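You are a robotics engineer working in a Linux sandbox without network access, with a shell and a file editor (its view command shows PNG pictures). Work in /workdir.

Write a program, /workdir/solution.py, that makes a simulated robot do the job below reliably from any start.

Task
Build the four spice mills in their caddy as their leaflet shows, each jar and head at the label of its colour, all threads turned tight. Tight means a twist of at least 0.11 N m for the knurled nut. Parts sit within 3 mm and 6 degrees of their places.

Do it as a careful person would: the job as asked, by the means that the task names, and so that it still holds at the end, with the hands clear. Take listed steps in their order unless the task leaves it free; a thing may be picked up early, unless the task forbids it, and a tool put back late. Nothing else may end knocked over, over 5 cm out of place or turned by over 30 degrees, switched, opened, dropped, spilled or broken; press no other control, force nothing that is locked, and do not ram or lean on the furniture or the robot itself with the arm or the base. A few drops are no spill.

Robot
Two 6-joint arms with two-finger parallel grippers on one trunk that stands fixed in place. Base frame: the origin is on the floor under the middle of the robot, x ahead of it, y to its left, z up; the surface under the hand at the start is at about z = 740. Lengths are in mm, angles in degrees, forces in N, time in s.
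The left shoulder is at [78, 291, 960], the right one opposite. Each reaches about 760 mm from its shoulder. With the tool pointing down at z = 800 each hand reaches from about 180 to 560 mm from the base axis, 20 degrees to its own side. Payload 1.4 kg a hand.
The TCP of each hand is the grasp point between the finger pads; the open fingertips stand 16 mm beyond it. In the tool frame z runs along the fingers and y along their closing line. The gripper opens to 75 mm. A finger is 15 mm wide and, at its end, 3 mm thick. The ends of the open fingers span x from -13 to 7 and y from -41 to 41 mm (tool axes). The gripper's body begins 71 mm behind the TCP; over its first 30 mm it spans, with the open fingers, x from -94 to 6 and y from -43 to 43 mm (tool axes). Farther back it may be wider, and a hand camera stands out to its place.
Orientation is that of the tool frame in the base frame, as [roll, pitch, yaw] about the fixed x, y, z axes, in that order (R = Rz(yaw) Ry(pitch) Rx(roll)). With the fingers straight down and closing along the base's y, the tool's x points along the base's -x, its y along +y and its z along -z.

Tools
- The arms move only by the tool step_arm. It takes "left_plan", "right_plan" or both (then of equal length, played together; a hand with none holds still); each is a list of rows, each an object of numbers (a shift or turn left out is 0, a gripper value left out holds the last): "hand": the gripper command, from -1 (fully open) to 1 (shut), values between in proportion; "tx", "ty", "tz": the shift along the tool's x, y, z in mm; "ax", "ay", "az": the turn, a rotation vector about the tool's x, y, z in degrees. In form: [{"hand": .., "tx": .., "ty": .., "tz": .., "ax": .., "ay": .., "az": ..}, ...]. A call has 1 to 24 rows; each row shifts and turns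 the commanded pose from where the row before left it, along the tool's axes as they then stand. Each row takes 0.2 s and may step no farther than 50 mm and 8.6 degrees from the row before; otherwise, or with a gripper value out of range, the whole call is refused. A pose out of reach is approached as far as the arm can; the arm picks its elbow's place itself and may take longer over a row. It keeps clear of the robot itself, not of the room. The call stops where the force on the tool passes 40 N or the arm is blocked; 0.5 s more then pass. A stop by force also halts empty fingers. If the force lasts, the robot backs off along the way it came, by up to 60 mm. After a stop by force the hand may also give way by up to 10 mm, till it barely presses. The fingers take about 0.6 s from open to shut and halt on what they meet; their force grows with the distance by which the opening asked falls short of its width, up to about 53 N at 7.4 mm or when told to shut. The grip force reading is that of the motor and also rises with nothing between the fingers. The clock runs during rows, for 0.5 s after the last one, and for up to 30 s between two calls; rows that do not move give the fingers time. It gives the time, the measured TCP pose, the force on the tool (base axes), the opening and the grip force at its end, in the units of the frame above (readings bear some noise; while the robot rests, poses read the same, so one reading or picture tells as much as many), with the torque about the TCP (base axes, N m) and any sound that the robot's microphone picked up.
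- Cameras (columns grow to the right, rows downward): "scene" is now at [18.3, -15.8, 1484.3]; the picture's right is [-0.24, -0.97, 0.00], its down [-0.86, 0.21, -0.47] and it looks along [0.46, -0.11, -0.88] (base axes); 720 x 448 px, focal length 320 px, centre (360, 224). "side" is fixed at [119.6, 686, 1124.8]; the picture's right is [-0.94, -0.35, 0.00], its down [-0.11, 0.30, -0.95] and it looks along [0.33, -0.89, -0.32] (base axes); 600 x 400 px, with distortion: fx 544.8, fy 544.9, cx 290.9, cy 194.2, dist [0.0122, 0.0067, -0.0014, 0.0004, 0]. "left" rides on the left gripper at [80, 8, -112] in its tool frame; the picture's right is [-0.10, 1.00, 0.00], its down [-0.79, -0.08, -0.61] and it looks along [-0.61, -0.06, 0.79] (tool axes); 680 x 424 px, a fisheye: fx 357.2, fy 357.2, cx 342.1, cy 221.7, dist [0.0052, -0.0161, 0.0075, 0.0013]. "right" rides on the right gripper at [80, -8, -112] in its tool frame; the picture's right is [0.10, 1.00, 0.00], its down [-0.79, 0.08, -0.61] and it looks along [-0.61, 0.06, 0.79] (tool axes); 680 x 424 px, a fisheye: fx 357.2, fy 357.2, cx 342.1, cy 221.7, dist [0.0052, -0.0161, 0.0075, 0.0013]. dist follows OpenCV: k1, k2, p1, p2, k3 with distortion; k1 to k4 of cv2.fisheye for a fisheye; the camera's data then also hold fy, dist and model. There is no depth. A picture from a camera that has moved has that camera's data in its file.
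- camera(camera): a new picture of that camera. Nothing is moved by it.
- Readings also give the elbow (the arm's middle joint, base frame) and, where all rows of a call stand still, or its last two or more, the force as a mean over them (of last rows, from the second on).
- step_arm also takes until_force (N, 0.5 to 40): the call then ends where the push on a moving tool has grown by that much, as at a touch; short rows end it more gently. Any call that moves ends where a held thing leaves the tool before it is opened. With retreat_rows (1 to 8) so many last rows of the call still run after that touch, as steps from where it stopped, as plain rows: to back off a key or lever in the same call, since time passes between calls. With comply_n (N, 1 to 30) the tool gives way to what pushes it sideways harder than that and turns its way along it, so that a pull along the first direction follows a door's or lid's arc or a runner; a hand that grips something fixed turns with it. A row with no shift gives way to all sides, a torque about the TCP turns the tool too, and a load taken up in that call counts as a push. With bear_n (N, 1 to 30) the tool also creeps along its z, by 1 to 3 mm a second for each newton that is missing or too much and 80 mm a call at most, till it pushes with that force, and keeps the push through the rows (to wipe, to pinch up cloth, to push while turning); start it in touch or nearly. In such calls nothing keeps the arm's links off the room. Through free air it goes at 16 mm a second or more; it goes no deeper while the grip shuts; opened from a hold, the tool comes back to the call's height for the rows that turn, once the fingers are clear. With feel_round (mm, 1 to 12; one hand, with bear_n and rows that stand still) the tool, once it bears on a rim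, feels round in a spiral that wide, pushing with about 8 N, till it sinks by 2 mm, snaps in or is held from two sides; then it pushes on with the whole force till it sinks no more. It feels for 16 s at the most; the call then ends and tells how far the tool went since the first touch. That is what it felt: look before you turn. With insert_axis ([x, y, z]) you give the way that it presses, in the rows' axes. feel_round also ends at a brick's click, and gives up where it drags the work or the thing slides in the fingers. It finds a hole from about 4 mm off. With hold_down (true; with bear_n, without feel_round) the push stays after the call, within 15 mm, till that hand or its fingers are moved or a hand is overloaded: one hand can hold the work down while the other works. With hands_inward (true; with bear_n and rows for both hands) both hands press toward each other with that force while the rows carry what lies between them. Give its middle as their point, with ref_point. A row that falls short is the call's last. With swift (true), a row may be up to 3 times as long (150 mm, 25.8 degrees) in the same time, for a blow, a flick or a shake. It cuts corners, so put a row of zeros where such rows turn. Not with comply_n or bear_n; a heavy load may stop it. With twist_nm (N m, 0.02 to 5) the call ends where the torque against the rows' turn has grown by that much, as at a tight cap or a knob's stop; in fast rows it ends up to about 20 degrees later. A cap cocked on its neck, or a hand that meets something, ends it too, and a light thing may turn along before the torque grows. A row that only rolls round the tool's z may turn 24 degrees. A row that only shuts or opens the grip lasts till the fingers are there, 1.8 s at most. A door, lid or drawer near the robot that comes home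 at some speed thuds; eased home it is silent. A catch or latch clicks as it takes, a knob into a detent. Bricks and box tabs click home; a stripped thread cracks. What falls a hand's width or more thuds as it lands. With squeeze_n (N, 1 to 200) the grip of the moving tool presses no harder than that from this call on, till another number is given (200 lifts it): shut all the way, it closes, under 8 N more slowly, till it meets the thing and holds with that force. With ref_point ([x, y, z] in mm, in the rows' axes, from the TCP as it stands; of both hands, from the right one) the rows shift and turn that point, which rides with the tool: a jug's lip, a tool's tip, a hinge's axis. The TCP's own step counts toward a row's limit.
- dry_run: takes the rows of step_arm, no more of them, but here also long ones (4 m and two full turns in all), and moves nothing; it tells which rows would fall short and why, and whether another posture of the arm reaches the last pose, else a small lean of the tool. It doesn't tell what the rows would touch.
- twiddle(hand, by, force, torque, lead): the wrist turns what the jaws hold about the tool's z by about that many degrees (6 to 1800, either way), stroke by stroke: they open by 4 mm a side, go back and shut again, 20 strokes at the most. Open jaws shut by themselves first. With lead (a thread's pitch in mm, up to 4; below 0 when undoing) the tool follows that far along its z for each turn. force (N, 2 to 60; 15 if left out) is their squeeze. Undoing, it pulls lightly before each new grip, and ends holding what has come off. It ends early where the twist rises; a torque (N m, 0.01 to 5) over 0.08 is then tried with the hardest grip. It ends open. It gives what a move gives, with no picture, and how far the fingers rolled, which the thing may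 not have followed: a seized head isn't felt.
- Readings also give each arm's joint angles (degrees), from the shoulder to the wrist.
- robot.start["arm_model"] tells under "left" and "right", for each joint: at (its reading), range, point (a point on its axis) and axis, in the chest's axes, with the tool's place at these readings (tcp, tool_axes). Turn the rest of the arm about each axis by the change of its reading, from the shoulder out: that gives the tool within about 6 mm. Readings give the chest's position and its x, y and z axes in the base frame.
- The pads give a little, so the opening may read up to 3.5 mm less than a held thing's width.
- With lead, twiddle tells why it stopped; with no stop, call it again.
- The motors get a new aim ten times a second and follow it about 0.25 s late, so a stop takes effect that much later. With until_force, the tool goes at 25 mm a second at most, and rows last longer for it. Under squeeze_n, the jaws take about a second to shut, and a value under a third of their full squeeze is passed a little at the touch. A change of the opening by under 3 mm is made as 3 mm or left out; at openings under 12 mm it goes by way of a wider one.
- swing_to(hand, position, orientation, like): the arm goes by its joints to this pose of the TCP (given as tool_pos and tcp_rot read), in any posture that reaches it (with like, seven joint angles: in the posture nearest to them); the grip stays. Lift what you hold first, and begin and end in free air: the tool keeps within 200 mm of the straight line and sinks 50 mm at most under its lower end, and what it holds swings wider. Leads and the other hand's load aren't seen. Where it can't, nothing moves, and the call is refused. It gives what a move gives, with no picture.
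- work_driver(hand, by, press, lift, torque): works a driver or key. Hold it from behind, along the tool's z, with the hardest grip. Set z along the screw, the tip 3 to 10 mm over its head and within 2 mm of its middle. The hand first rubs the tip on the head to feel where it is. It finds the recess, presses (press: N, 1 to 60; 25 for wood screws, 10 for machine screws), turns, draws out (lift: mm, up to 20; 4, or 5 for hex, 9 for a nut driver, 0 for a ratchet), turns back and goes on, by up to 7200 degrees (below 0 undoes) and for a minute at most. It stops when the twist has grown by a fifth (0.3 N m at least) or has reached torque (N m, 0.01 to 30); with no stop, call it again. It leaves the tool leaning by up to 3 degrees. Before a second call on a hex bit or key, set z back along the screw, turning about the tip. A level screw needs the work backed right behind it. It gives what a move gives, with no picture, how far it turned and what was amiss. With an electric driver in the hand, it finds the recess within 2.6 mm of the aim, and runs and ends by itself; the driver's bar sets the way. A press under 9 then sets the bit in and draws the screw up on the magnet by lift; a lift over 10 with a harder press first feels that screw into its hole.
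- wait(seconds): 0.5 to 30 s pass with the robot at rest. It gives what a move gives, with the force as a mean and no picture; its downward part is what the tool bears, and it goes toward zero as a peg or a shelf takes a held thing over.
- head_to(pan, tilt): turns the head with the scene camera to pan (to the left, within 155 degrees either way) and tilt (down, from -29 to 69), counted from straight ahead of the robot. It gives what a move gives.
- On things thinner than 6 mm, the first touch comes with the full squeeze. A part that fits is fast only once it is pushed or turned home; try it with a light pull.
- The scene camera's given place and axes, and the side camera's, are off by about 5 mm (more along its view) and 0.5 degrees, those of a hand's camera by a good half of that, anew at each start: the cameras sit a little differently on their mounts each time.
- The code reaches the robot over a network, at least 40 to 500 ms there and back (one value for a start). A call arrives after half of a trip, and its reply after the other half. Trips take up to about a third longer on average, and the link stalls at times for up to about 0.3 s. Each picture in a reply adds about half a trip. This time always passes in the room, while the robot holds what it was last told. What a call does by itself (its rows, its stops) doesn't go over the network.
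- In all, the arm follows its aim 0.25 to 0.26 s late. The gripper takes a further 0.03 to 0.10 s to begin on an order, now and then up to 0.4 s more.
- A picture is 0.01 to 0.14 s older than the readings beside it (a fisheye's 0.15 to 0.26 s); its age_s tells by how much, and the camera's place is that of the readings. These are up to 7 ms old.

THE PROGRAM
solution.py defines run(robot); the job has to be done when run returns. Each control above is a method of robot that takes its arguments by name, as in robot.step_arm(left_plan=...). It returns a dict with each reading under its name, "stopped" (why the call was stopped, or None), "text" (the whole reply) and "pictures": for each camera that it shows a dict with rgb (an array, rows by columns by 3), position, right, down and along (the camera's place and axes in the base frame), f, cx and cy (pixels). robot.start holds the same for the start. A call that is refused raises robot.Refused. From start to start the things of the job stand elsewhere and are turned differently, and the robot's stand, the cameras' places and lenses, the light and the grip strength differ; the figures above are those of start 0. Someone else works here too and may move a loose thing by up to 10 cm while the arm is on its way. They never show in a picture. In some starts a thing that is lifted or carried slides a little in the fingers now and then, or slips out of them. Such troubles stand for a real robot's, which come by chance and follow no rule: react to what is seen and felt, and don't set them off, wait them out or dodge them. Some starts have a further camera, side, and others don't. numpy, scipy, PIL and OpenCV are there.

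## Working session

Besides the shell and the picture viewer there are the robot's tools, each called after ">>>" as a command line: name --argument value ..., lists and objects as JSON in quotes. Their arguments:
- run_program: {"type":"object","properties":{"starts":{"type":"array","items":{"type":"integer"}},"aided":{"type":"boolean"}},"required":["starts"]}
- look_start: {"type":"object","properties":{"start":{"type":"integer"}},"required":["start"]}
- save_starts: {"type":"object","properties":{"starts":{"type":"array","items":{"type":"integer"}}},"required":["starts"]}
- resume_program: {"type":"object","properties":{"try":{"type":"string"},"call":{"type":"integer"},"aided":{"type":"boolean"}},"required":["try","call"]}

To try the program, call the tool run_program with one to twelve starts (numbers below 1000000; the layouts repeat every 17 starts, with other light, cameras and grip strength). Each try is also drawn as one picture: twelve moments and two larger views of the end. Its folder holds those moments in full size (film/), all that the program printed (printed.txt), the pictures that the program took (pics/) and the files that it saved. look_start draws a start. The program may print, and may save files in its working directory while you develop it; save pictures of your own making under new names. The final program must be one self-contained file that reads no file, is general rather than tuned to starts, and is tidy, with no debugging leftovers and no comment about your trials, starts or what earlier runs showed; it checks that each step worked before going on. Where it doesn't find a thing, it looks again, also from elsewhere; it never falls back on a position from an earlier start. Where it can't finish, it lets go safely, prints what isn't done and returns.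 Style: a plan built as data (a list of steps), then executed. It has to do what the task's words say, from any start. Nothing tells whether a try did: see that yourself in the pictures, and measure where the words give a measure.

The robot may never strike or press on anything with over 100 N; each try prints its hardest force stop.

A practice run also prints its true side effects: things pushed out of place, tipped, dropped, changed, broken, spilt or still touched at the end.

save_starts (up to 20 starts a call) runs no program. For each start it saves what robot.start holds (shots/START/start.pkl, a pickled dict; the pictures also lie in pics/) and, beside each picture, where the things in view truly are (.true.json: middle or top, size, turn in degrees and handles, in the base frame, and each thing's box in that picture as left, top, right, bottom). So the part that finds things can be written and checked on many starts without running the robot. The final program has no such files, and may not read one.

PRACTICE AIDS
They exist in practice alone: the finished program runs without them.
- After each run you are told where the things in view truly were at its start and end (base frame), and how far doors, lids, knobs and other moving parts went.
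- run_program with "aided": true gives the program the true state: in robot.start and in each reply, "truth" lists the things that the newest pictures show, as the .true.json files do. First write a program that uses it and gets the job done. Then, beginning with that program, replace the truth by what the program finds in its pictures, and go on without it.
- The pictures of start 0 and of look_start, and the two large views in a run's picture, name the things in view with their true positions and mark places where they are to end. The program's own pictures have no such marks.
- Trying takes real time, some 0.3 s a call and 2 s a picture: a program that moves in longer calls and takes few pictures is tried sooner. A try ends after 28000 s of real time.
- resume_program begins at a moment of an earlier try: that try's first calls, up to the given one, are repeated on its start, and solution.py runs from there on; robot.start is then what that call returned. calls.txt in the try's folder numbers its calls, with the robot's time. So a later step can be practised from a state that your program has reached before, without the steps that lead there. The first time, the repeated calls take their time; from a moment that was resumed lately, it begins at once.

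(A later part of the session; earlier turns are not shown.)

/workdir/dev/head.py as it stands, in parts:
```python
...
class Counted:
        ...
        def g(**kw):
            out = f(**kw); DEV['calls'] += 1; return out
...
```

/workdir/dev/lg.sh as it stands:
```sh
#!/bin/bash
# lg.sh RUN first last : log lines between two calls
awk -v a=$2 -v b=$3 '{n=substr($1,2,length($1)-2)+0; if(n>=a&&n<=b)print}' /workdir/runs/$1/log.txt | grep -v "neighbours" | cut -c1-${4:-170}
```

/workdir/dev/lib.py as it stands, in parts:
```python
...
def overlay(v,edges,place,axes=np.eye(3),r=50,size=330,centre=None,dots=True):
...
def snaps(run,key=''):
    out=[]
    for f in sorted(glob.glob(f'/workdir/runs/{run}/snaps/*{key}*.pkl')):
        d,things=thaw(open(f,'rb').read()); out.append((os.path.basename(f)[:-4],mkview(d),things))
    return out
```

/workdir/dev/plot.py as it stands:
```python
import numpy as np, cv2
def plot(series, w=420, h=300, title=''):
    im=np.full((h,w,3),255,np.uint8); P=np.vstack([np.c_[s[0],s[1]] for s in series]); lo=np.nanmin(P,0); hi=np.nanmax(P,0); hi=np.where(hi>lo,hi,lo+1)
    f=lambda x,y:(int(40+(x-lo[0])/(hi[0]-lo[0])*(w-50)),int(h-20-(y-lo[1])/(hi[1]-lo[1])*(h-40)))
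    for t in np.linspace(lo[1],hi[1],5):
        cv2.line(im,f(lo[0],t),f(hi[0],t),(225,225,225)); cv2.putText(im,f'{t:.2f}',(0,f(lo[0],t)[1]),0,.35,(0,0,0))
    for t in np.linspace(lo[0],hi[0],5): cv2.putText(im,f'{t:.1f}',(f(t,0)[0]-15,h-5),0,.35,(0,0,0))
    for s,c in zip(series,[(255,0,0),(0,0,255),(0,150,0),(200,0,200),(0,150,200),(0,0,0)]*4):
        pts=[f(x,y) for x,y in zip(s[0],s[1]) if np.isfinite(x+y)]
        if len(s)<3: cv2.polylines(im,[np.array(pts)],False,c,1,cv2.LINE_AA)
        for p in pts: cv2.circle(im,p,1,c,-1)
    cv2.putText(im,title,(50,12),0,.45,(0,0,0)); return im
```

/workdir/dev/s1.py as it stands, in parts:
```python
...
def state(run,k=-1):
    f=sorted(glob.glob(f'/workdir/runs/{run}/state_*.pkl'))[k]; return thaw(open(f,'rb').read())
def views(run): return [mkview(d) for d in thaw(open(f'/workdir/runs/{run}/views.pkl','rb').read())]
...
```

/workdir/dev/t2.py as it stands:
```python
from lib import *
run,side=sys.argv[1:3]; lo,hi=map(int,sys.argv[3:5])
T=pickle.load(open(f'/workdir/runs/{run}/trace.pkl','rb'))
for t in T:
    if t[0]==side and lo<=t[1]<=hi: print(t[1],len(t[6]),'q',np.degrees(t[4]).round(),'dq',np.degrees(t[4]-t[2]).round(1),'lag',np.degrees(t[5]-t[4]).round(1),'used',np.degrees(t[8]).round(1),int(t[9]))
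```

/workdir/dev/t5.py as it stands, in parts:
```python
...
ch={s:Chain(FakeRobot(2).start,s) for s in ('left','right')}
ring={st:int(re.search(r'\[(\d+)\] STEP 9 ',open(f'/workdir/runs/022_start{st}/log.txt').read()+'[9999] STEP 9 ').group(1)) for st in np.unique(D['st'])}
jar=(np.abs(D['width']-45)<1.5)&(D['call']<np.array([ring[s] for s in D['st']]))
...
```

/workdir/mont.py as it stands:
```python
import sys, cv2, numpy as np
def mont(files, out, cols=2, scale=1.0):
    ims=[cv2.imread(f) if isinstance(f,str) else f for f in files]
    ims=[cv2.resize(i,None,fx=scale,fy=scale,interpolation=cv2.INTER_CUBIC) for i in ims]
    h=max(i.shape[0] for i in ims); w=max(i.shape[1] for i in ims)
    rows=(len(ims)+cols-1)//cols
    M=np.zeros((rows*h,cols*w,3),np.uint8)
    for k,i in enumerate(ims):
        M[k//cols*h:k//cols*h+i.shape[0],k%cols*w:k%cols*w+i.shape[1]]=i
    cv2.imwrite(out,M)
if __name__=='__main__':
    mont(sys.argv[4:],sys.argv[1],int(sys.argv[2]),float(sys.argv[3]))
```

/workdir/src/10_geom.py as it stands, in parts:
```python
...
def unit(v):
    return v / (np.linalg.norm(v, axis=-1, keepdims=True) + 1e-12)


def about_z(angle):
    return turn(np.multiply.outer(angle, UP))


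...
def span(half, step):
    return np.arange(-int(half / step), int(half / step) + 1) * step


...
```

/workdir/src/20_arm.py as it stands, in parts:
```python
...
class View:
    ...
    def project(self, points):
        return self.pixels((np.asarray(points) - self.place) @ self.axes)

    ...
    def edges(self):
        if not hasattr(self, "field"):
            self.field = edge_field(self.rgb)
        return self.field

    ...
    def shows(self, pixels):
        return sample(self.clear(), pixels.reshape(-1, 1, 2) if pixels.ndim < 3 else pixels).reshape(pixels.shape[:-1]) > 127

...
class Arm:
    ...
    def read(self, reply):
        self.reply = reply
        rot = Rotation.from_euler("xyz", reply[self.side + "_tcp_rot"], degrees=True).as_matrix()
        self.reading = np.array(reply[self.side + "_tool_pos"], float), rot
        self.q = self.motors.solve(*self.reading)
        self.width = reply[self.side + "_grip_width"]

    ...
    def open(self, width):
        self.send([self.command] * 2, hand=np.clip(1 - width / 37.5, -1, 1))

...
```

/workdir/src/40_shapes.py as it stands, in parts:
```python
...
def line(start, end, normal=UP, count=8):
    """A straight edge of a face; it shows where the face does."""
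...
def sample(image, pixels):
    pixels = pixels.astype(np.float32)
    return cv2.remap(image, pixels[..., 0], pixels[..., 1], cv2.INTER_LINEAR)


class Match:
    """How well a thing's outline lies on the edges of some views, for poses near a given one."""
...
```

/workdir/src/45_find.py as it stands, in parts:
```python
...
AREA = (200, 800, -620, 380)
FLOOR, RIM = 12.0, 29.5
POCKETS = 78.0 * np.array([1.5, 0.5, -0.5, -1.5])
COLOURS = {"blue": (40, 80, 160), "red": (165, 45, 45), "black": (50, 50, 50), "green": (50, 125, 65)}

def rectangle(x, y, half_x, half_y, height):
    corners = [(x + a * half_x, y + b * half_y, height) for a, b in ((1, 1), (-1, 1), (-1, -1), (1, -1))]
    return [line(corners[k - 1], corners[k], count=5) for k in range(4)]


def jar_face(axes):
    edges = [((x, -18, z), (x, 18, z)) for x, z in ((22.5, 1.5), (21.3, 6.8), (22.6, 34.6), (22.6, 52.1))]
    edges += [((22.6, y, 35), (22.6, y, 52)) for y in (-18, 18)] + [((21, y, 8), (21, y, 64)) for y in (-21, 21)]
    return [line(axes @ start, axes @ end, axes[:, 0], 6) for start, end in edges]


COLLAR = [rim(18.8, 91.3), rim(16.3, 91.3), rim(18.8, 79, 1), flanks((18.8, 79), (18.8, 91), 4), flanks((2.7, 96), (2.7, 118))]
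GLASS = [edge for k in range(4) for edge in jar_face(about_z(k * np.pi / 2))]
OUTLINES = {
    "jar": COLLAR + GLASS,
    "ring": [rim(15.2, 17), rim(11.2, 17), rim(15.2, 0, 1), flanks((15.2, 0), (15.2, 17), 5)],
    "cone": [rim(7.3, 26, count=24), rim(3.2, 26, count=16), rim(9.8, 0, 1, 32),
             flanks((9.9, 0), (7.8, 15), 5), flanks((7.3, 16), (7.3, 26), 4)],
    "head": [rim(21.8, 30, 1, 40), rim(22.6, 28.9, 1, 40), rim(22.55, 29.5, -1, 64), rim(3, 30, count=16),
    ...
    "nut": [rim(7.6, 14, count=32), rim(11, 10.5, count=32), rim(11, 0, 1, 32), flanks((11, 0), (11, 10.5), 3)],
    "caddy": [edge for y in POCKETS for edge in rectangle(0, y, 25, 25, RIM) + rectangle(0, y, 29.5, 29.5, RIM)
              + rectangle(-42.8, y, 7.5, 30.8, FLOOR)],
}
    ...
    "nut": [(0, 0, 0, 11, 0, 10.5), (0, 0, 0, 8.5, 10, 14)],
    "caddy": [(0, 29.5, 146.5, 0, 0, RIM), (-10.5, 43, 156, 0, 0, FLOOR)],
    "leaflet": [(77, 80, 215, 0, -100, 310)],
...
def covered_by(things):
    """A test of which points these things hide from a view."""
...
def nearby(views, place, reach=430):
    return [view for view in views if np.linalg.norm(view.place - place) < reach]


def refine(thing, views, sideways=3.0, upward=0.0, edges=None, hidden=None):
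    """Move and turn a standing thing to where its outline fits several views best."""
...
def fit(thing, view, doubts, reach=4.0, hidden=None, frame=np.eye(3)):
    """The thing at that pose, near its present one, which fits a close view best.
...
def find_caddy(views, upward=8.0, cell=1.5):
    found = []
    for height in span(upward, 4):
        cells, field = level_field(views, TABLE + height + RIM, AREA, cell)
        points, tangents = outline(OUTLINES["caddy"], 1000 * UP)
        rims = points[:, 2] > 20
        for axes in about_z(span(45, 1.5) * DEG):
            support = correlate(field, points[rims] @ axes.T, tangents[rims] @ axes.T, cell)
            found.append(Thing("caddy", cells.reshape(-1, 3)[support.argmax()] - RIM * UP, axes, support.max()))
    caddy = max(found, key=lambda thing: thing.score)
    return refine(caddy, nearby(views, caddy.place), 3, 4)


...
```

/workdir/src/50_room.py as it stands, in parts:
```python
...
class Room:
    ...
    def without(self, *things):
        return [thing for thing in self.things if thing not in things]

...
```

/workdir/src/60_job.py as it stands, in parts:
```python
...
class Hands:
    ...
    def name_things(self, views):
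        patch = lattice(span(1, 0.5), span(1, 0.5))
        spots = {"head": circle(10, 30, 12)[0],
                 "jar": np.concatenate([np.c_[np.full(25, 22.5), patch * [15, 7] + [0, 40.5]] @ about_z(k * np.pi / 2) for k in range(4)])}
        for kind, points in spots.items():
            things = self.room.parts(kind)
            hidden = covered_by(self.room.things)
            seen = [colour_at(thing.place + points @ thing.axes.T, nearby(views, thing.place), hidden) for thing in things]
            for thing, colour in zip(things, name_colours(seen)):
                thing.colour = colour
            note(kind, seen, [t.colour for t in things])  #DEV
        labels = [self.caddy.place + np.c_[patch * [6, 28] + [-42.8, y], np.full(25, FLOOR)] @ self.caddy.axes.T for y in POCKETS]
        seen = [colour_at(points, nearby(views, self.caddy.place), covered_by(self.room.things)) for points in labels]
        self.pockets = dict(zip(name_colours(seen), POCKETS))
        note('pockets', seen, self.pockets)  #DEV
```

```bash
cd /workdir; for s in 19 22 24 25 26 20 21 23; do awk '/STEP 9 /{exit} /CARRY/{c=$0} /lifted/{l=$0} /lower 10.5/{n++; z=$0} /seated/{se=$0} /seating/{sub(/.*to [a-z]* /,"",c); sub(/.*seated /,"",se); sub(/Mz.*/,"",se); x=$0; sub(/.*jar /,"",x); sub(/.*lifted /,"",l); sub(/F.*/,"",l); print '$s', n, substr(c,1,14), l, se, x; n=0}' runs/022_start$s/log.txt | sed 's/  */ /g; s/height.*slant//; s/score//'; done
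```

```text
19 1 right lean 10 [ 6.72 0. 63.3 ] [-0.21 -0.24 -0.6 ] F[0.1 1.2 1.2] [ 0.08 0.47 -1.58]  0.8  1.3
19 1 left lean 10 [ [10.18 0. 66.38] [-0.35 0.17 0.38] F[ 4.3 -1.7 -3.3] [ 0.38 -0.47 -1.77]  0.4  1.39
19 1 left lean 20 [ [18.35 0. 63.6 ] [-0.93 1.16 -1.08] F[-1.4 1.3 0.2] [ 0.09 0.44 -1.13]  0.7  1.38
19 1 left lean 40 [ [35.3 0. 54.76] [-0.38 -0.17 0.3 ] F[ 3. -4.3 -2.3] [ 0.37 0.14 -0.78]  0.5  1.29
22 1 right lean 10 [ 7.82 0. 65.88] [-2.34 0.28 -1.42] F[-5.5 -0.3 -0.1] [-1.48 -0.1 -1.83]  0.6  1.12
22 1 right lean 10 [ 8.36 0. 65.27] [-2.54 -0.39 -1.23] F[-5.5 -2.6 -1. ] [-1.44 0.61 -1.19]  0.6  1.25
22 2 right lean 10 [ 7.44 0. 64.96] [-3.24 -0.27 -0.73] F[-5.4 -1.6 -1.7] [-2.01 0.16 -1.05]  0.2  1.31
22 1 right lean 10 [ 7.11 0. 64.46] [-2.3 -0.58 -0.96] F[ 0.4 -1.5 1.6] [-1.05 -0.33 -1.23]  0.7  1.04
24 1 right lean 10 [ 8.76 0. 66.08] [ 0.2 -0.07 0.12] F[ 0.2 -0.2 -0.7] [ 0.07 -0.09 -1.47]  0.4  1.29
24 1 left lean 15 [ [ 9.89 0. 64. ] [-0.16 0.91 -1.11] F[ 4.1 -4.1 0.6] [ 0.42 0.72 -1.41]  0.5  1.58
24 1 right lean 35 [32.81 0. 57.16] [-0.6 -1.19 -0.03] F[-0.6 0.4 -0.8] [ 0.28 -0.46 -0.8 ]  0.8  1.35
25 1 right lean 10 [ 8.34 0. 65.29] [ 0.11 -0.73 -0.06] F[-0.3 -0.3 1.9] [ 0.42 0.11 -1.54]  0.5  1.25
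25 1 left lean 10 [ [ 8.71 0. 64.96] [-3.51 1.48 -0.73] F[-3. 1.7 1.8] [-3.24 0.39 -1.19]  0.6  1.4
25 4 right lean 10 [ 8.27 0. 66.13] [-2.14 -0.31 0.71] F[ 3.9 3.8 -2.3] [ 0.54 -0.52 -1.4 ]  0.2  1.38
25 4 left lean 25 [ [22.54 0. 60.89] [-3.37 0.02 0.52] F[ 2. -4.6 0.3] [-1.48 -0.16 -1.28]  1.7  1.21
26 1 right lean 15 [12.59 0. 63.33] [-0.44 -0.24 -0.6 ] F[ 0. -0.4 -1. ] [-0.14 -0.34 -1.64]  0.2  1.31
26 1 right lean 10 [ 8.65 0. 64.52] [-0.04 -0.9 -0.72] F[-0.2 0.1 1.4] [ 0.15 -0.33 -1.87]  0.4  1.17
26 4 right lean 10 [ 7.33 0. 64.01] [-2.63 -0.33 -0.9 ] F[-6.1 -2.4 -0.5] [-1.18 -0.26 -2.27]  0.7  1.3
26 4 right lean 35 [29.69 0. 56.32] [-3.9 -0.22 0.3 ] F[-1.9 0.9 4.5] [-0.4 -0.21 -1.57]  1.4  1.06
20 1 right lean 15 [15.03 0. 65.47] [ 0.13 -0.01 1.98] F[-0.6 -0.2 -0.5] [ 0.54 0.8 -1.54]  0.1  1.29
20 1 right lean 30 [29.04 0. 59.94] [ 0.55 -0.88 -0.54] F[ 5.3 2.9 -2.1] [ 0.57 -0.19 -1.42]  0.3  1.42
20 4 right lean 40 [36.32 0. 54.41] [-3.05 -0.56 0.35] F[-2.9 -0.2 5. ] [-1.54 -0.32 -1.63]  0.6  1.43
20 3 right lean 20 [18.95 0. 60.73] [ 0.9 -0.77 -1.3 ] F[ 3.9 -0.8 -1.2] [ 0.56 -0.32 -1.32]  0.1  1.09
21 4 left lean 10 [ [ 5.58 0. 65.77] [-2.18 0.77 -0.74] F[-0.6 -0.1 -1. ] [-1.13 0.2 -2.07]  0.8  1.26
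21 4 left lean 15 [ [13.08 0. 63.9 ] [-2.12 0.21 0.67] F[-0.3 0.3 -0.4] [-0.1 -0.34 -2.02]  1.4  0.96
21 1 left lean 15 [ [13.02 0. 65.84] [-2.34 0.95 -0.58] F[-0.9 1.2 1.9] [-0.94 0.33 -2.03]  0.8  1.29
21 4 right lean 20 [21.61 0. 65.14] [-3.95 -1.21 -1.34] F[-3.6 -1.5 0. ] [-1.04 -0.15 -2.37]  0.9  1.13
23 2 right lean 10 [ 4.5 0. 63.04] [-1.16 -0.34 2.41] F[2.7 0.6 0.2] [-0.25 -0.61 -0.76]  0.5  1.24
23 1 left lean 10 [ [10.99 0. 66.92] [ 0.25 -0.25 1.09] F[ 3.9 -1.6 -2.3] [-0.71 1. 0.23]  0.7  1.41
23 1 left lean 20 [ [18.58 0. 63.73] [-2.46 0.92 -0.31] F[ 4. -5. -1.1] [ 0.67 0.35 -1.14]  0.5  1.44
23 2 right lean 5 [ [ 6.49 0. 65.68] [ 2.06 -3.86 -0.09] F[ 4.1 1.6 -0.5] [ 1.69 -0.01 -0.64]  3.3  1.0
```

```bash
cd /workdir/dev; ls ../runs/022_start22/snaps | grep "caddy.*png" | head -8; cat > c1.py <<'E'
from lib import *
S=snaps('022_start22','spot_caddy')
name,v,things=S[2]; c=things[0]; print(name,c.place,v.place, np.degrees(np.arctan2(*(c.place-v.place)[[0,2]]*[1,-1])))
ims=[overlay(v,OUTLINES['caddy'],c.place,c.axes,r=75,size=640,centre=c.place+c.axes@[-10,y,20]) for y in (-39,39)]
cv2.imwrite('/workdir/v/a.png',np.hstack(ims))
E
python c1.py
```

```text
0136_014_spot_caddy_1.37.png
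0139_016_spot_caddy_1.31.png
0141_018_spot_caddy_1.33.png
0150_019_spot_caddy_1.19.png
0167_025_spot_caddy_1.37.png
0170_027_spot_caddy_1.37.png
0172_029_spot_caddy_1.34.png
0181_030_spot_caddy_1.18.png
0141_018_spot_caddy_1.33 [ 462.15 -188.94  740.38] [ 357.84 -313.82  940.59] 27.519732167611213
```

View /workdir/v/a.png

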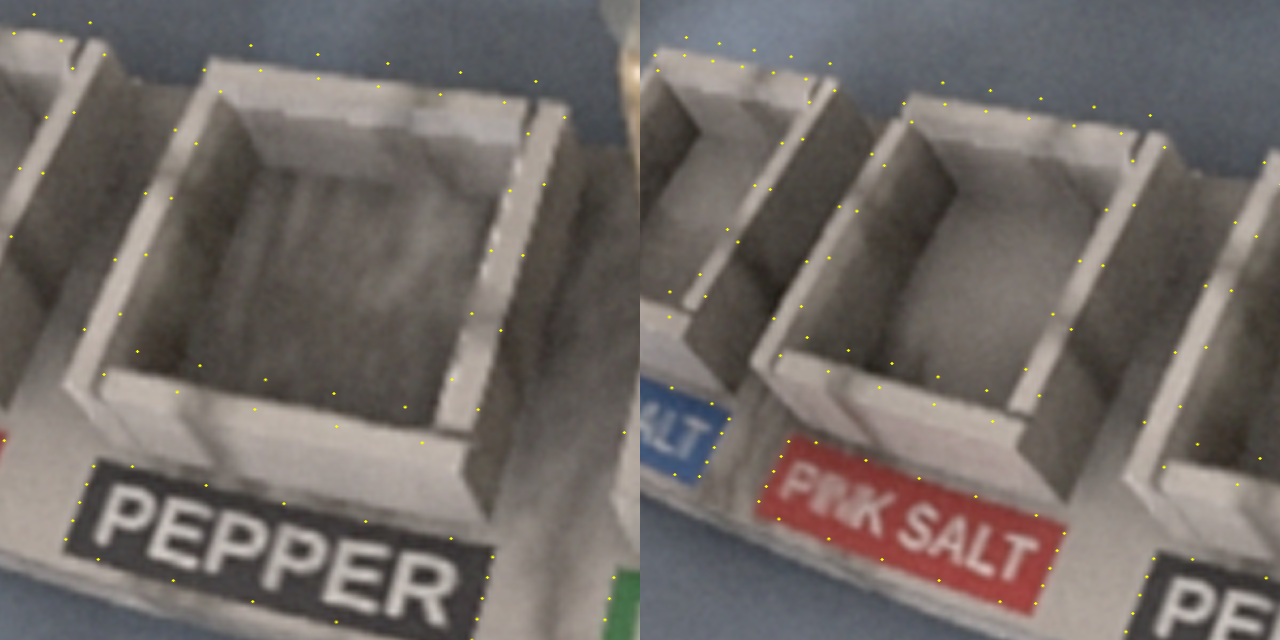

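```bash
cd /workdir/dev; cat s1.py | head -20; cat > c2.py <<'E'
from lib import *
from s1 import *
def section(run):
    job,V=state(run),views(run)
    c=job.caddy; V=nearby(V,c.place,420)
    hid=covered_by(job.room.without(c))
    out=[]
    for mode in 'xy':
        a=np.arange(-58,36,.25) if mode=='x' else np.arange(-47,47,.25); z=np.arange(0,36,.25)
        tot=np.zeros((len(z),len(a))); n=0
        for v in V:
          for y0 in POCKETS:
            for t in (-15,-5,5,15):
                A,Z=np.meshgrid(a,z)
                P=np.dstack([A,y0+t+0*A,Z]) if mode=='x' else np.dstack([t+0*A,y0+A,Z])
                W=c.place+P@c.axes.T; px=v.project(W)
                if not v.shows(px).mean()>.95 or hid(v,W[100,::60]).any(): continue
                d=unit(v.project(W+.1*c.axes[:,1 if mode=='x' else 0])-px); x,y=d[...,0],d[...,1]
                tot+=np.maximum((sample(v.edges(),px)*np.dstack([y*y-x*x,-2*x*y])).sum(-1),-.3); n+=1
        tot/=n
        pk=np.argwhere((tot==ndimage.maximum_filter(tot,9))&(tot>.55))
        print(run,mode,[(a[j],z[i],round(float(tot[i,j]),1)) for i,j in sorted(pk.tolist(),key=lambda p:p[1])])
        out.append(cv2.applyColorMap(np.clip(tot[::-1]*130,0,255).astype(np.uint8),cv2.COLORMAP_INFERNO))
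    return cv2.resize(np.hstack(out),None,fx=1.7,fy=1.7)
cv2.imwrite('/workdir/v/a.png',np.vstack([section(r) for r in sys.argv[1:]]))
E
```

```text
from lib import *
def state(run,k=-1):
    f=sorted(glob.glob(f'/workdir/runs/{run}/state_*.pkl'))[k]; return thaw(open(f,'rb').read())
def views(run): return [mkview(d) for d in thaw(open(f'/workdir/runs/{run}/views.pkl','rb').read())]
if __name__=='__main__':
  for run in sorted(glob.glob('/workdir/runs/011_start*')):
    run=run.split('/')[-1]; n=int(run.split('start')[1])
    if not glob.glob(f'/workdir/runs/{run}/state_*.pkl'): continue
    j=state(run); T=truth(n); A=[];B=[];bad=[];dy=[]
    for t in j.room.things:
        c=[u for u in T if u['name'].endswith(t.kind)]
        if not c: continue
        u=min(c,key=lambda u:np.hypot(*(t.place[:2]-u['centre'][:2]))); A.append(t.place[:2]); B.append(u['centre'][:2])
        name={'sea':'blue','pink':'red','pepper':'black','dill':'green'}.get(u['name'].split()[0],u['name'].split()[0])
        if t.colour and name!=t.colour: bad.append(u['name'])
        if t.kind=='jar': dy.append(wrap(t.yaw/DEG-u['yaw'],90))
    A=np.array(A);B=np.array(B); M,_=cv2.estimateAffinePartial2D(A,B,ransacReprojThreshold=4); e=np.linalg.norm(A@M[:,:2].T+M[:,2]-B,axis=1)
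    print(n,len(A),'err',e.mean().round(2),e.max().round(1),'scale',np.hypot(*M[0,:2]).round(4),'yaw',np.array(dy)+np.degrees(M[1,0]),bad,list(j.pockets),'min score',{k:round(min(t.score for t in j.room.things if t.kind==k),2) for k in TOPS})
```

```bash
cd /workdir/dev; python c2.py 011_start5 011_start2 011_start7 | cut -c1-900
```

```text
011_start5 x [(-58.0, 3.5, 0.7), (-56.75, 27.0, 0.9), (-55.75, 11.25, 0.9), (-55.75, 18.75, 0.7), (-54.0, 21.5, 0.9), (-53.5, 27.25, 0.8), (-53.0, 25.75, 0.8), (-51.25, 4.0, 1.5), (-50.5, 11.0, 0.7), (-49.5, 0.0, 1.6), (-48.0, 12.0, 1.8), (-47.5, 30.75, 0.8), (-46.75, 16.0, 0.9), (-46.75, 34.5, 0.8), (-44.75, 31.75, 0.7), (-44.0, 11.25, 1.0), (-42.0, 27.0, 0.8), (-40.25, 23.75, 0.8), (-39.0, 21.75, 0.8), (-35.25, 11.0, 1.2), (-33.0, 7.25, 1.1), (-32.25, 12.25, 1.4), (-30.0, 29.5, 0.8), (-25.5, 2.5, 1.0), (-24.5, 28.5, 2.1), (20.75, 28.25, 1.3), (23.0, 11.5, 0.7), (29.5, 29.0, 2.3), (34.75, 11.5, 0.9)]
011_start5 y [(-47.0, 30.0, 0.9), (-46.0, 17.5, 0.8), (-45.75, 10.25, 0.6), (-44.75, 3.75, 0.6), (-43.25, 6.5, 0.6), (-42.5, 13.75, 0.8), (-41.25, 20.5, 0.7), (-40.25, 10.75, 0.8), (-39.0, 17.75, 0.6), (-37.0, 15.75, 0.7), (-36.0, 3.0, 0.6), (-36.0, 6.75, 0.6), (-35.75, 18.75, 0.8), (-34.25, 12.5, 0.8), (-33.0, 15.25, 0.8), (-31.25, 20.0, 0.7), (-29.5, 29.0, 1.9), (-24.75, 28.75, 1.5), (-23.25, 10.5, 0.8), (-22.25, 25.75, 0.8), (-21.75, 17.5, 0.6), (-21.0, 21.75, 0.8), (-18.0, 32.25, 0.6), (-17.5, 35.75, 0.6), (-16.0, 15.75, 0.6), (-13.5, 17.5, 0.6), (16.75, 7.25, 0.6), (17.25, 15.75, 0.8), (18.0, 10.0, 0.7), (20.0, 13.5, 0.8), (21.25, 4.0, 0.6), (21.75, 7.25, 0.7), (22.75, 17.0, 0.8), (23.25, 11.25, 1.0), (23.25, 26.25, 1.3), (25.75, 31.25, 1.0), (28.25, 7.75, 0.9), (29.5, 10.5, 0.8), (29.5, 19.75, 0.6), (29.75, 28.75, 2.1), (30.25,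 0.0, 0.6), (32.5, 18.5, 0.7), (33.75, 3.75, 0.6), (34.
011_start2 x [(-58.0, 22.25, 0.6), (-58.0, 29.25, 1.0), (-57.75, 15.25, 0.9), (-57.5, 4.0, 0.6), (-57.25, 27.75, 1.0), (-56.0, 20.25, 0.6), (-55.75, 31.0, 0.9), (-54.75, 24.0, 1.1), (-53.0, 15.5, 0.6), (-52.0, 35.75, 0.6), (-51.5, 23.25, 1.1), (-50.5, 11.25, 0.7), (-50.0, 1.5, 1.9), (-49.0, 33.0, 0.6), (-47.5, 11.5, 1.9), (-46.25, 34.0, 0.8), (-43.5, 10.5, 1.3), (-42.5, 28.25, 0.9), (-35.25, 11.25, 1.2), (-32.0, 12.0, 1.6), (-24.0, 27.75, 2.4), (-10.25, 8.25, 0.8), (-6.5, 3.0, 0.7), (21.0, 14.75, 0.6), (21.25, 27.75, 1.0), (29.25, 29.25, 2.5)]
011_start2 y [(-47.0, 14.75, 0.8), (-47.0, 30.0, 0.8), (-47.0, 34.25, 0.6), (-45.25, 17.25, 0.7), (-42.75, 21.25, 0.7), (-42.25, 4.5, 0.6), (-42.25, 13.75, 0.6), (-39.75, 10.0, 0.7), (-39.0, 17.0, 0.6), (-37.5, 19.75, 0.6), (-36.5, 15.25, 0.6), (-35.0, 17.5, 0.7), (-33.75, 20.25, 0.7), (-33.0, 11.75, 0.6), (-31.5, 15.75, 0.7), (-30.5, 21.0, 0.7), (-29.75, 28.75, 2.3), (-23.0, 12.0, 0.8), (-22.75, 26.0, 1.2), (-22.25, 21.0, 0.9), (18.0, 5.25, 0.6), (18.25, 9.25, 0.6), (18.5, 18.25, 0.6), (20.25, 13.25, 0.7), (22.0, 23.0, 1.0), (23.5, 1.0, 0.8), (23.75, 9.75, 0.9), (24.75, 28.75, 1.9), (27.75, 6.5, 0.9), (29.5, 28.5, 2.0), (29.75, 13.25, 1.0), (30.0, 19.75, 0.6), (33.0, 1.25, 0.6), (33.5, 35.75, 0.6), (36.25, 4.25, 0.6), (36.25, 19.25, 0.7), (37.25, 16.0, 0.6), (39.0, 8.75, 0.7), (39.0, 10.75, 0.7), (41.25, 14.75, 0.7), (42.0, 0.0, 0.6), (42.5, 23.5, 0.6), (43.25, 17.5, 0.7), (44.5, 11.75,
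011_start7 x [(-58.0, 21.5, 1.0), (-57.0, 15.25, 0.6), (-55.0, 3.0, 1.4), (-54.75, 11.0, 0.7), (-53.5, 0.0, 1.4), (-52.25, 29.5, 0.6), (-51.75, 11.5, 1.8), (-51.5, 35.25, 0.8), (-49.75, 14.5, 0.9), (-49.5, 32.0, 0.8), (-48.25, 11.25, 1.1), (-47.0, 22.5, 0.6), (-47.0, 28.25, 1.0), (-45.25, 25.5, 1.0), (-45.25, 32.5, 0.6), (-44.0, 28.75, 0.6), (-43.75, 22.75, 1.0), (-39.25, 10.75, 1.3), (-35.25, 10.25, 1.5), (-33.75, 28.5, 0.6), (-29.0, 29.0, 2.3), (-10.25, 2.75, 0.6), (18.75, 25.75, 1.0), (25.25, 28.75, 2.4), (25.75, 17.0, 0.8), (32.25, 9.75, 0.6), (35.75, 7.25, 0.6)]
011_start7 y [(-47.0, 5.25, 0.6), (-47.0, 14.25, 0.8), (-47.0, 29.25, 0.8), (-47.0, 33.25, 0.7), (-45.5, 16.5, 0.8), (-43.5, 20.5, 0.6), (-41.75, 12.25, 0.6), (-40.0, 14.75, 0.6), (-40.0, 21.5, 0.6), (-36.25, 18.0, 0.7), (-33.25, 17.75, 0.8), (-29.75, 28.75, 2.3), (-27.25, 22.25, 0.8), (-23.5, 10.75, 1.1), (-23.0, 25.75, 1.1), (17.5, 14.75, 0.6), (22.0, 23.25, 1.1), (22.5, 11.75, 0.8), (24.0, 0.0, 0.6), (24.75, 29.25, 1.6), (27.25, 7.0, 0.9), (28.0, 32.0, 0.9), (29.5, 11.75, 1.0), (29.5, 28.25, 1.6), (30.25, 4.75, 0.6), (31.75, 17.5, 0.7), (33.75, 11.25, 0.6), (36.25, 18.5, 0.6), (37.75, 15.25, 0.6), (39.25, 21.0, 0.7), (39.5, 6.0, 0.6), (39.5, 12.5, 0.7), (39.75, 2.5, 0.6), (44.75, 17.0, 0.8), (46.75, 19.5, 0.7), (46.75, 27.5, 1.2)]
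```

View /workdir/v/a.png

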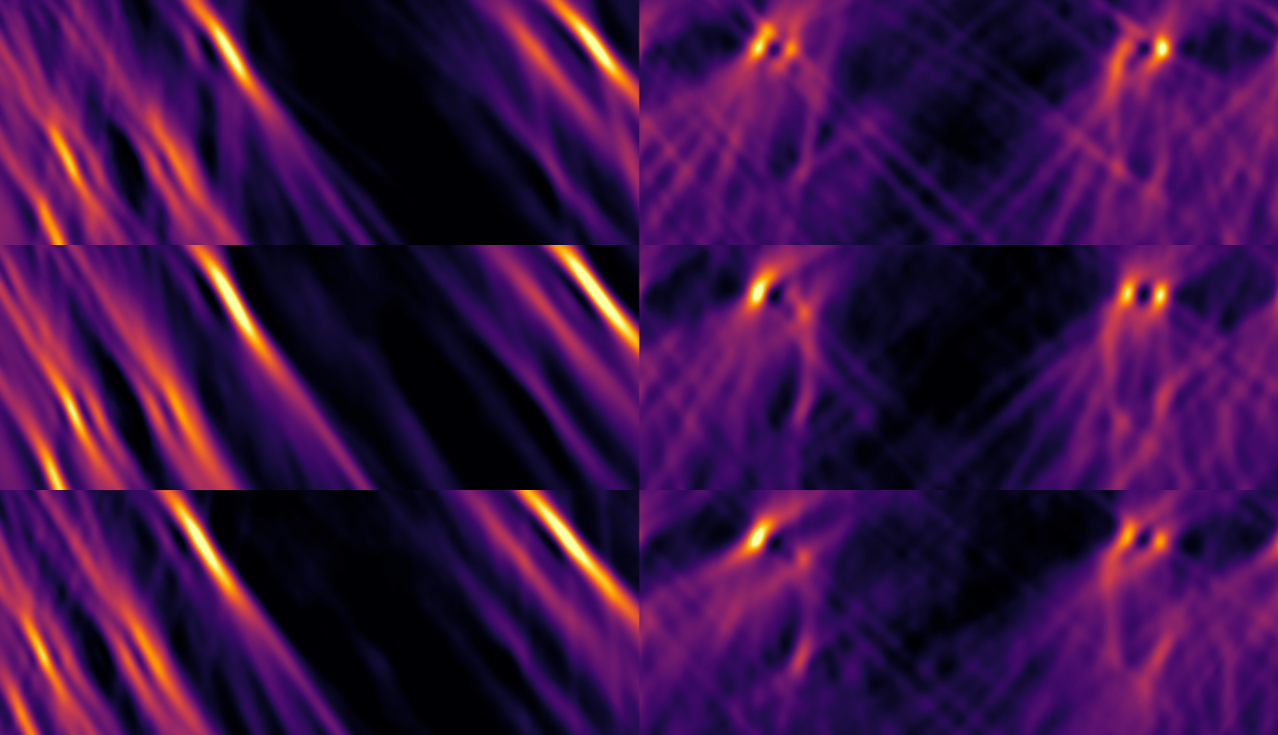

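```bash
cd /workdir && python - <<'E'
p='src/45_find.py'; s=open(p).read()
s=s.replace("FLOOR, RIM = 12.0, 29.5","FLOOR, RIM = 12.0, 29.0")
s=s.replace('''def jar_face(axes):''','''def pocket_wall(y, axes):
    """The top edges of a pocket's wall, each where it stands out against what lies behind."""
    return [line(axes @ (x, -24, RIM) + (0, y, 0), axes @ (x, 24, RIM) + (0, y, 0), axes @ unit(np.array([side, 0, 0.3])), 6)
            for x, side in ((24.7, 1), (29.5, -1))]


def jar_face(axes):''')
s=s.replace('''    "caddy": [edge for y in POCKETS for edge in rectangle(0, y, 25, 25, RIM) + rectangle(0, y, 29.5, 29.5, RIM)
              + rectangle(-42.8, y, 7.5, 30.8, FLOOR)],''','''    "caddy": [edge for y in POCKETS for axes in QUARTERS for edge in pocket_wall(y, axes)]
    + [edge for y in POCKETS for edge in rectangle(LABELS, y, 7.8, 30.8, FLOOR)],''')
s=s.replace("GLASS = [edge for k in range(4) for edge in jar_face(about_z(k * np.pi / 2))]","GLASS = [edge for axes in QUARTERS for edge in jar_face(axes)]")
s=s.replace("COLOURS = {","LABELS = -40.0\nQUARTERS = about_z(np.arange(4) * np.pi / 2)\nCOLOURS = {")
s=s.replace("return refine(caddy, nearby(views, caddy.place), 3, 4)","return refine(caddy, nearby(views, caddy.place), 7, 4 if upward else 0)")
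s=s.replace('"caddy": [(0, 29.5, 146.5, 0, 0, RIM), (-10.5, 43, 156, 0, 0, FLOOR)]','"caddy": [(0, 29.5, 146.5, 0, 0, RIM), (-8, 43, 156, 0, 0, FLOOR)]')
open(p,'w').write(s)
p='src/60_job.py'; s=open(p).read()
s=s.replace("[-42.8, y]","[LABELS, y]").replace("@ about_z(k * np.pi / 2) for k in range(4)])","@ axes for axes in QUARTERS])")
open(p,'w').write(s)
E
cat > dev/c3.py <<'E'
from lib import *
from s1 import *
for n in (0,2,5,7,11,16):
    run=f'011_start{n}'; job,V=state(run),views(run); c=job.caddy
    f=find_caddy(V[:23]); 
    m=Match(OUTLINES['caddy'],nearby(V,f.place),f.place,f.axes); prof=m(f.place+span(6,1.5)[:,None]*[1,0,0],f.axes)
    print(n,f.place-c.place,round(f.score,2),prof)
for st in (19,22,25,26,21):
    out=[]
    for name,v,things in snaps(f'022_start{st}','spot_caddy'):
        c=things[0]; hid=covered_by(things[1:])
        f=fit(c,v,(3,3,0,0,0,.45),5,hid); g=fit(f,v,(2,2,2,0,0,.45),2,hid); out.append(f"{name[1:4]}:{(f.place-c.place)[0]:.1f}/{(g.place-c.place)[2]:.1f}/{f.score:.1f}")
    print(st,' '.join(out[:16]))
E
cd dev; python c3.py
```

```text
0 [0.01 0.25 0.28] 1.68 [0.89 1.13 1.04 1.1  1.53 1.03 0.88 0.72 0.67]
2 [ 0.26 -0.   -0.3 ] 2.02 [0.94 1.02 1.06 1.3  2.   1.31 1.03 0.88 0.81]
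5 [-0.24  0.25  0.1 ] 2.04 [0.86 0.94 0.98 1.14 1.79 1.3  0.96 0.82 0.75]
7 [-4.24  0.   -0.01] 1.99 [0.92 0.99 1.02 1.28 1.92 1.28 0.97 0.87 0.8 ]
11 [ 0.01 -0.   -0.16] 2.01 [0.82 0.89 0.96 1.29 1.92 1.28 0.97 0.83 0.75]
16 [ 0.5   0.   -0.21] 1.74 [0.92 1.1  1.11 1.37 1.63 1.14 0.96 0.81 0.75]
19 116:-0.0/0.7/1.8 119:0.0/0.9/1.8 121:0.1/1.0/1.8 129:-0.1/0.6/1.7 146:0.1/0.3/1.7 149:0.1/0.8/1.7 151:0.0/0.9/1.6 159:0.0/0.2/1.6 173:0.0/0.3/1.6 176:-0.0/0.6/1.5 178:-0.0/0.8/1.5 186:0.0/0.6/1.4 203:0.2/0.4/1.2 206:0.2/0.8/1.1 208:0.2/0.8/1.1 217:0.2/0.4/1.0
22 136:-3.3/-0.0/2.0 139:-3.0/0.6/2.0 141:-3.1/0.3/2.0 150:-3.1/1.0/1.7 167:-3.0/0.4/2.0 170:-3.0/0.3/2.0 172:-2.9/0.5/1.9 181:-2.9/1.1/1.7 197:-3.1/0.4/1.7 200:-3.0/0.2/1.9 202:-3.1/0.7/1.8 208:-2.7/1.8/1.5 217:-3.1/0.9/1.6 260:-3.1/-0.2/1.6 263:-2.8/-0.1/1.7 265:-3.0/-0.0/1.6
25 122:0.0/0.4/1.8 125:0.0/1.0/1.8 127:-0.0/1.0/1.7 134:0.1/0.4/1.7 149:0.1/0.7/1.8 152:-0.0/1.2/1.7 154:-2.6/1.0/1.7 163:-3.2/0.9/1.6 192:-2.9/0.0/1.7 195:-3.0/0.3/1.7 197:-2.8/0.6/1.7 204:-2.9/0.8/1.7 211:-2.9/0.8/1.7 218:-3.1/0.4/1.7 225:-0.0/-0.1/1.5 240:0.0/0.1/1.4
26 112:0.1/0.5/2.0 115:0.1/1.0/1.8 117:0.0/0.6/1.9 125:0.0/0.4/1.8 140:0.2/0.1/1.7 143:0.1/0.8/1.7 145:0.0/0.5/1.7 153:0.2/0.3/1.6 169:0.2/0.2/1.6 172:-2.9/0.5/1.6 174:-2.9/0.2/1.7 181:-2.8/0.5/1.6 186:-3.0/0.3/1.7 192:-2.9/0.7/1.6 200:-3.5/0.2/1.5 216:-4.1/0.8/1.3
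21 091:0.1/0.5/1.8 094:-2.7/1.0/1.7 096:-2.9/0.7/1.8 101:-2.6/0.9/1.7 108:-2.7/0.9/1.7 113:-2.7/0.9/1.7 120:-2.9/0.4/1.7 136:-0.0/-0.2/1.7 139:-2.7/0.9/1.6 141:-2.8/0.6/1.7 148:-3.0/0.6/1.7 153:-2.9/0.4/1.7 158:-2.7/0.8/1.6 167:-2.9/0.7/1.5 182:-3.2/0.3/1.5 185:-2.8/0.7/1.4
```

```bash
cd /workdir; for x in "19 300" "19 452" "20 101" "22 118" "23 157" "24 164" "25 174"; do set -- $x; echo "-- $1"; dev/lg.sh 022_start$1 $(($2-14)) $2 135 | grep "CARRY\|spot\|take miss" | tail -5; done; cd dev; python t2.py 022_start22 right 108 118 | sed 's/  */ /g'
```

```text
-- 19
[290] spot green jar [ 0.72 -0.31 -0.  ] 0.3 1.34
[292] CARRY ring [273.5  201.25 740.  ] to black right lean 20 [(105, 45.0, 1.7), (22, 65.0, 0.2)] 180 
[295] spot ring [ 0.35  0.04 -0.  ] -0.0 1.88
[297] spot ring [-0.66  1.2  -0.  ] 0.0 1.39
[300] take miss [-1.73 -3.01 -2.04 -0.93 -0.4   2.79] F[-2.4 -5.6  0.9] Mz0.05 w44.5 g0.2 
-- 19
[442] spot red jar [-0.16 -0.09 -0.  ] -0.2 1.28
[444] CARRY cone [ 307.5 -179.5  740. ] to black right lean 10 [(22, 45.0, 0.0), (22, 65.0, 0.0)] 180 
[447] spot cone [0.66 1.11 0.  ] 0.0 1.37
[449] spot cone [1.54 1.06 0.  ] 0.0 1.79
[452] take miss [ 3.21  0.29  3.74  0.1  -0.34 -1.58] F[-0.1  0.4  1.1] Mz-0.02 w32.0 g0.0 
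-- 20
[91] CARRY green jar [431.    59.25 740.  ] to green right lean 15 [(9, 65.0, 0.2), (1, 65.0, 0.0)] 180 
[94] spot green jar [-0.93 -0.04 -0.  ] -0.3 1.11
[96] spot green jar [0.27 0.26 0.  ] -0.0 1.02
[98] spot green jar [-0.29 -0.31 -0.  ] 0.2 1.0
[101] take miss [1.4  0.79 4.51 0.38 0.03 0.66] F[-0.4 -1.  -1.9] Mz0.05 w67.9 g0.1 
-- 22
[108] CARRY red jar [404.  50. 740.] to red right lean 10 [(54, 65.0, 0.0), (-1, 65.0, 0.1)] 180 
[111] spot red jar [ 4.96  1.64 -0.  ] -0.2 1.36
[113] spot red jar [ 0.5  -0.44 -0.  ] -0.1 1.26
[115] spot red jar [-2.97  0.19 -0.  ] -0.4 1.29
[118] take miss [ 3.01  3.91  5.33  0.58 -1.59  0.51] F[ 0.3  0.7 -1.2] Mz-0.11 w68.2 g0.1 
-- 23
[146] CARRY red jar [394.   129.75 740.  ] to red right lean 20 [(53, 65.0, 0.2), (0, 65.0, 0.8)] 180 
[150] spot red jar [ 0.65 -0.55 -0.  ] -0.5 1.39
[152] spot red jar [-0.61  1.   -0.  ] -0.0 1.24
[154] spot red jar [ 0.05  0.58 -0.  ] -0.1 1.22
[157] take miss [ 1.44  2.14  4.7   0.49 -0.4   0.17] F[-0.5 -1.4  1.1] Mz-0.02 w67.5 g0.0 
-- 24
[155] CARRY red jar [519.75  94.25 740.  ] to red left lean 30 [(11, 65.0, 0.9), (-1, 65.0, 1.7)] 180 
[157] spot red jar [-0.7   0.11  0.  ] 0.3 1.43
[159] spot red jar [1.21 0.15 0.  ] -0.3 1.25
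[161] spot red jar [-0.19  0.12  0.  ] 0.0 1.32
[164] take miss [ 3.64 -1.24  2.94  0.57 -0.82 -0.24] F[ 2.1 -1.8 -1. ] Mz-0.04 w67.7 g0.0 
-- 25
[165] CARRY blue jar [295.25 113.5  740.  ] to blue left lean 10 [(6, 65.0, 0.2), (1, 65.0, 0.5)] 180 
[167] spot blue jar [-0.02  0.36 -0.  ] 0.2 1.37
[169] spot blue jar [ 0.92 -0.26  0.  ] 0.3 1.33
[171] spot blue jar [-0.61  0.54 -0.  ] 0.1 1.36
[174] take miss [-2.72  1.59 -4.63  0.73  0.79 -0.81] F[ 2.1 -1.5 -0.1] Mz-0.01 w67.7 g0.0 
108 7 q [ 37. 1. 134. 15. 87. 1.] dq [-0.5 -8. -1.8 9.8 -0.1 -0.3] lag [-0.4 -1.4 -1.3 1.1 1.2 -0.6] used [-0.5 -1.9 -1.2 1.1 1. -0.8] 1
110 25 q [46. 54. 46. 63. 86. -8.] dq [ 9.1 53.5 -87.8 47.6 -1.3 -8.2] lag [ 0.4 2.2 -1.7 0.5 -1. -0.3] used [ 0.5 1.4 -1.3 -1.2 -0.9 -0.7] 0
112 6 q [46. 57. 46. 61. 86. -7.] dq [-0.7 2.6 -0.3 -1.5 0. 0.3] lag [-0.4 2. -1.5 -0.5 -1. 1. ] used [-0.4 1.4 -1.3 -1.2 -0.9 0.8] 1
114 8 q [46. 58. 54. 53. 86. -7.] dq [ 0. 1.6 7.6 -8. -0.2 0.3] lag [-0.5 2. 0.4 -0.7 -1. 0.9] used [-0.4 1.7 0.8 -0.9 -1. 0.9] 0
116 5 q [46. 58. 54. 53. 85. -6.] dq [-0.1 0. 0.4 -0.4 -0.1 0.6] lag [-0.4 2. -0. -0.2 -1.2 1. ] used [-0.5 1.7 0.4 -0.7 -1. 0.9] 1
117 4 q [46. 59. 54. 53. 85. -6.] dq [ 0. 0.8 -0.2 0.4 -0.5 0.1] lag [-0.4 1.2 0.2 1.2 -1.1 0.9] used [-0.4 2. -0. 1.2 -1.1 1. ] 1
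118 7 q [46. 59. 54. 54. 85. -7.] dq [-0.1 -0.4 0.2 0.6 -0. -0.4] lag [-0.3 -2. -0. 0.8 -1.1 -0.6] used [-0.4 -1.5 0.2 1.2 -1.1 -0.7] 1
```

```bash
cd /workdir; dev/lg.sh 022_start20 222 262 135 | grep -v "spot\|load" | head -24; echo; dev/lg.sh 022_start20 352 480 135 | grep "CARRY\|miss\|shut\|TROUB\|spot\|candid" | head -30; grep -B1 -A12 "STOP" runs/022_start20/log.txt | grep -i "sound\|thud\|heard\|width\|stopped" | head
```

```text
[223] lifted [19.08  0.   64.61] F[-0.3  0.5 -3. ] Mz-0.02 w44.6 g27.3 
[230] lower 4.5 (0, 0) [-0.78 -0.22  3.61] F[ 0.5 -0.9 -0.3] Mz-0.03 w44.6 g26.9 
[231] lower 3 (0, 0) [-0.72  0.05  3.41] F[-1.3 -0.5  2.6] Mz0.04 w44.6 g27.1 
[232] lower -1 (0, 0) [-0.73  0.04  3.11] F[-1.9  0.   5.8] Mz0.07 w44.6 g27.6 
[233] lower -3 (0, 0) [-0.82 -0.15  3.11] F[-3.2  0.   7.8] Mz0.04 w44.6 g27.2 
[233] TROUBLE something lies under the jar
[241] lower 4.5 (0, 0) [-4.92  1.9   0.7 ] F[-1.9  0.9  0.5] Mz-0.08 w44.6 g28.2 
[242] lower 3 (0, 0) [-1.76 -0.14  0.75] F[-1.   0.5  0.2] Mz0.0 w44.6 g27.6 
[243] lower 2 (0, 0) [-1.67  0.02  0.55] F[-0.5 -0.1  2.2] Mz0.05 w44.6 g28.0 
[244] lower -1 (0, 0) [-1.83 -0.05  0.41] F[-2.8  0.6  3.8] Mz0.1 w44.6 g27.3 
[247] CARRY black jar [540. 160. 740.] to black left lean 10 [(0, 65.0, 0.0), (-60, 65.0, 0.1)] 180 [430.  40. 740.]
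[256] take miss [ 3.54 -1.21  1.1  -0.28 -0.55  1.37] F[ 5.6 -1.6 -0.3] Mz0.03 w67.6 g0.0 
[257] shut F[ 1.7 -1.2  0.4] Mz0.03 w45.0 g27.1 
[258] STOP time: 577.6
[259] TROUBLE the left arm was stopped: stopped in row 8 (left hand): the held thing left the tool; the commanded pose is now the measu

[355] spot black jar [-0.39  0.05  0.  ] -0.4 1.08
[357] CARRY ring [ 622.25 -415.    740.  ] to red right lean 25 [(-22, 45.0, 0.5), (15, 65.0, 0.4)] 180 
[359] spot ring [-3.13 -2.14 -0.  ] 0.0 1.67
[361] spot ring [-2.41  3.72 -0.  ] 0.0 1.36
[364] take miss [-0.67 -0.29  4.98 -1.36 -0.33 -0.49] F[ 5.  -0.7 -0.8] Mz0.03 w45.0 g0.1 
[364] TROUBLE the fingers do not get down to the ring
[366] CARRY ring [ 616.72 -413.43  740.  ] to red right lean 25 [(7, 45.0, 1.5), (15, 65.0, 0.4)] 180 
[368] spot ring [ 2.27 -5.85 -0.  ] 0.0 1.68
[370] spot ring [-1.01  3.08 -0.  ] 0.0 1.31
[373] take miss [ 0.35  0.19  3.33 -0.77 -0.19 -0.48] F[ 4.6 -0.9 -0.9] Mz-0.08 w46.8 g0.0 
[374] shut F[ 4.3 -1.3  0.5] Mz-0.03 w29.4 g14.8 
[377] spot red jar [-1.51 -0.46 -0.  ] 0.2 1.3
[379] spot red jar [-0.27 -0.07  0.  ] -0.5 1.12
[381] spot red jar [-0.57 -0.   -0.  ] -0.1 1.29
[387] spot red jar [0.1  0.05 0.  ] -0.0 1.42
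[389] CARRY ring [681.25 132.25 740.  ] to blue left lean 40 [(0, 45.0, 2.2), (-38, 65.0, 1.4)] 180 
[393] spot ring [-4.31 -0.58 -0.  ] 0.0 1.48
[395] spot ring [-4.01  0.81 -0.  ] -0.0 0.99
[398] take miss [-1.02 -0.23 -3.52 -0.36 -0.97  0.41] F[-5.8  1.7 -0.3] Mz0.05 w45.6 g0.0 
[399] shut F[-1.8 -0.7  0.7] Mz0.03 w0.0 g31.9 
[399] TROUBLE the fingers did not get hold of the ring
[401] CARRY ring [672.94 132.49 740.  ] to blue left lean 40 [(-30, 45.0, 1.8), (-38, 65.0, 1.4)] 180 
[403] spot ring [12.96 -1.65 -0.  ] 0.0 0.77
[405] spot ring [0.8 4.3 0. ] -0.0 1.32
[408] take miss [-0.79  0.25 -3.3  -0.96  0.09 -0.42] F[-2.5  0.6  0.5] Mz0.02 w45.9 g0.0 
[409] shut F[-5.8  0.7  1.6] Mz0.02 w0.0 g0.1 
[409] TROUBLE the fingers did not get hold of the ring
[411] CARRY ring [616.5   38.75 740.  ] to green right lean 45 [(22, 85.0, 3.4), (0, 65.0, 2.0)] 180 
[416] spot ring [-1.96 -4.2  -0.  ] 0.0 1.89
[416] TROUBLE the ring is not where it was
left_grip_width: 35.0
```

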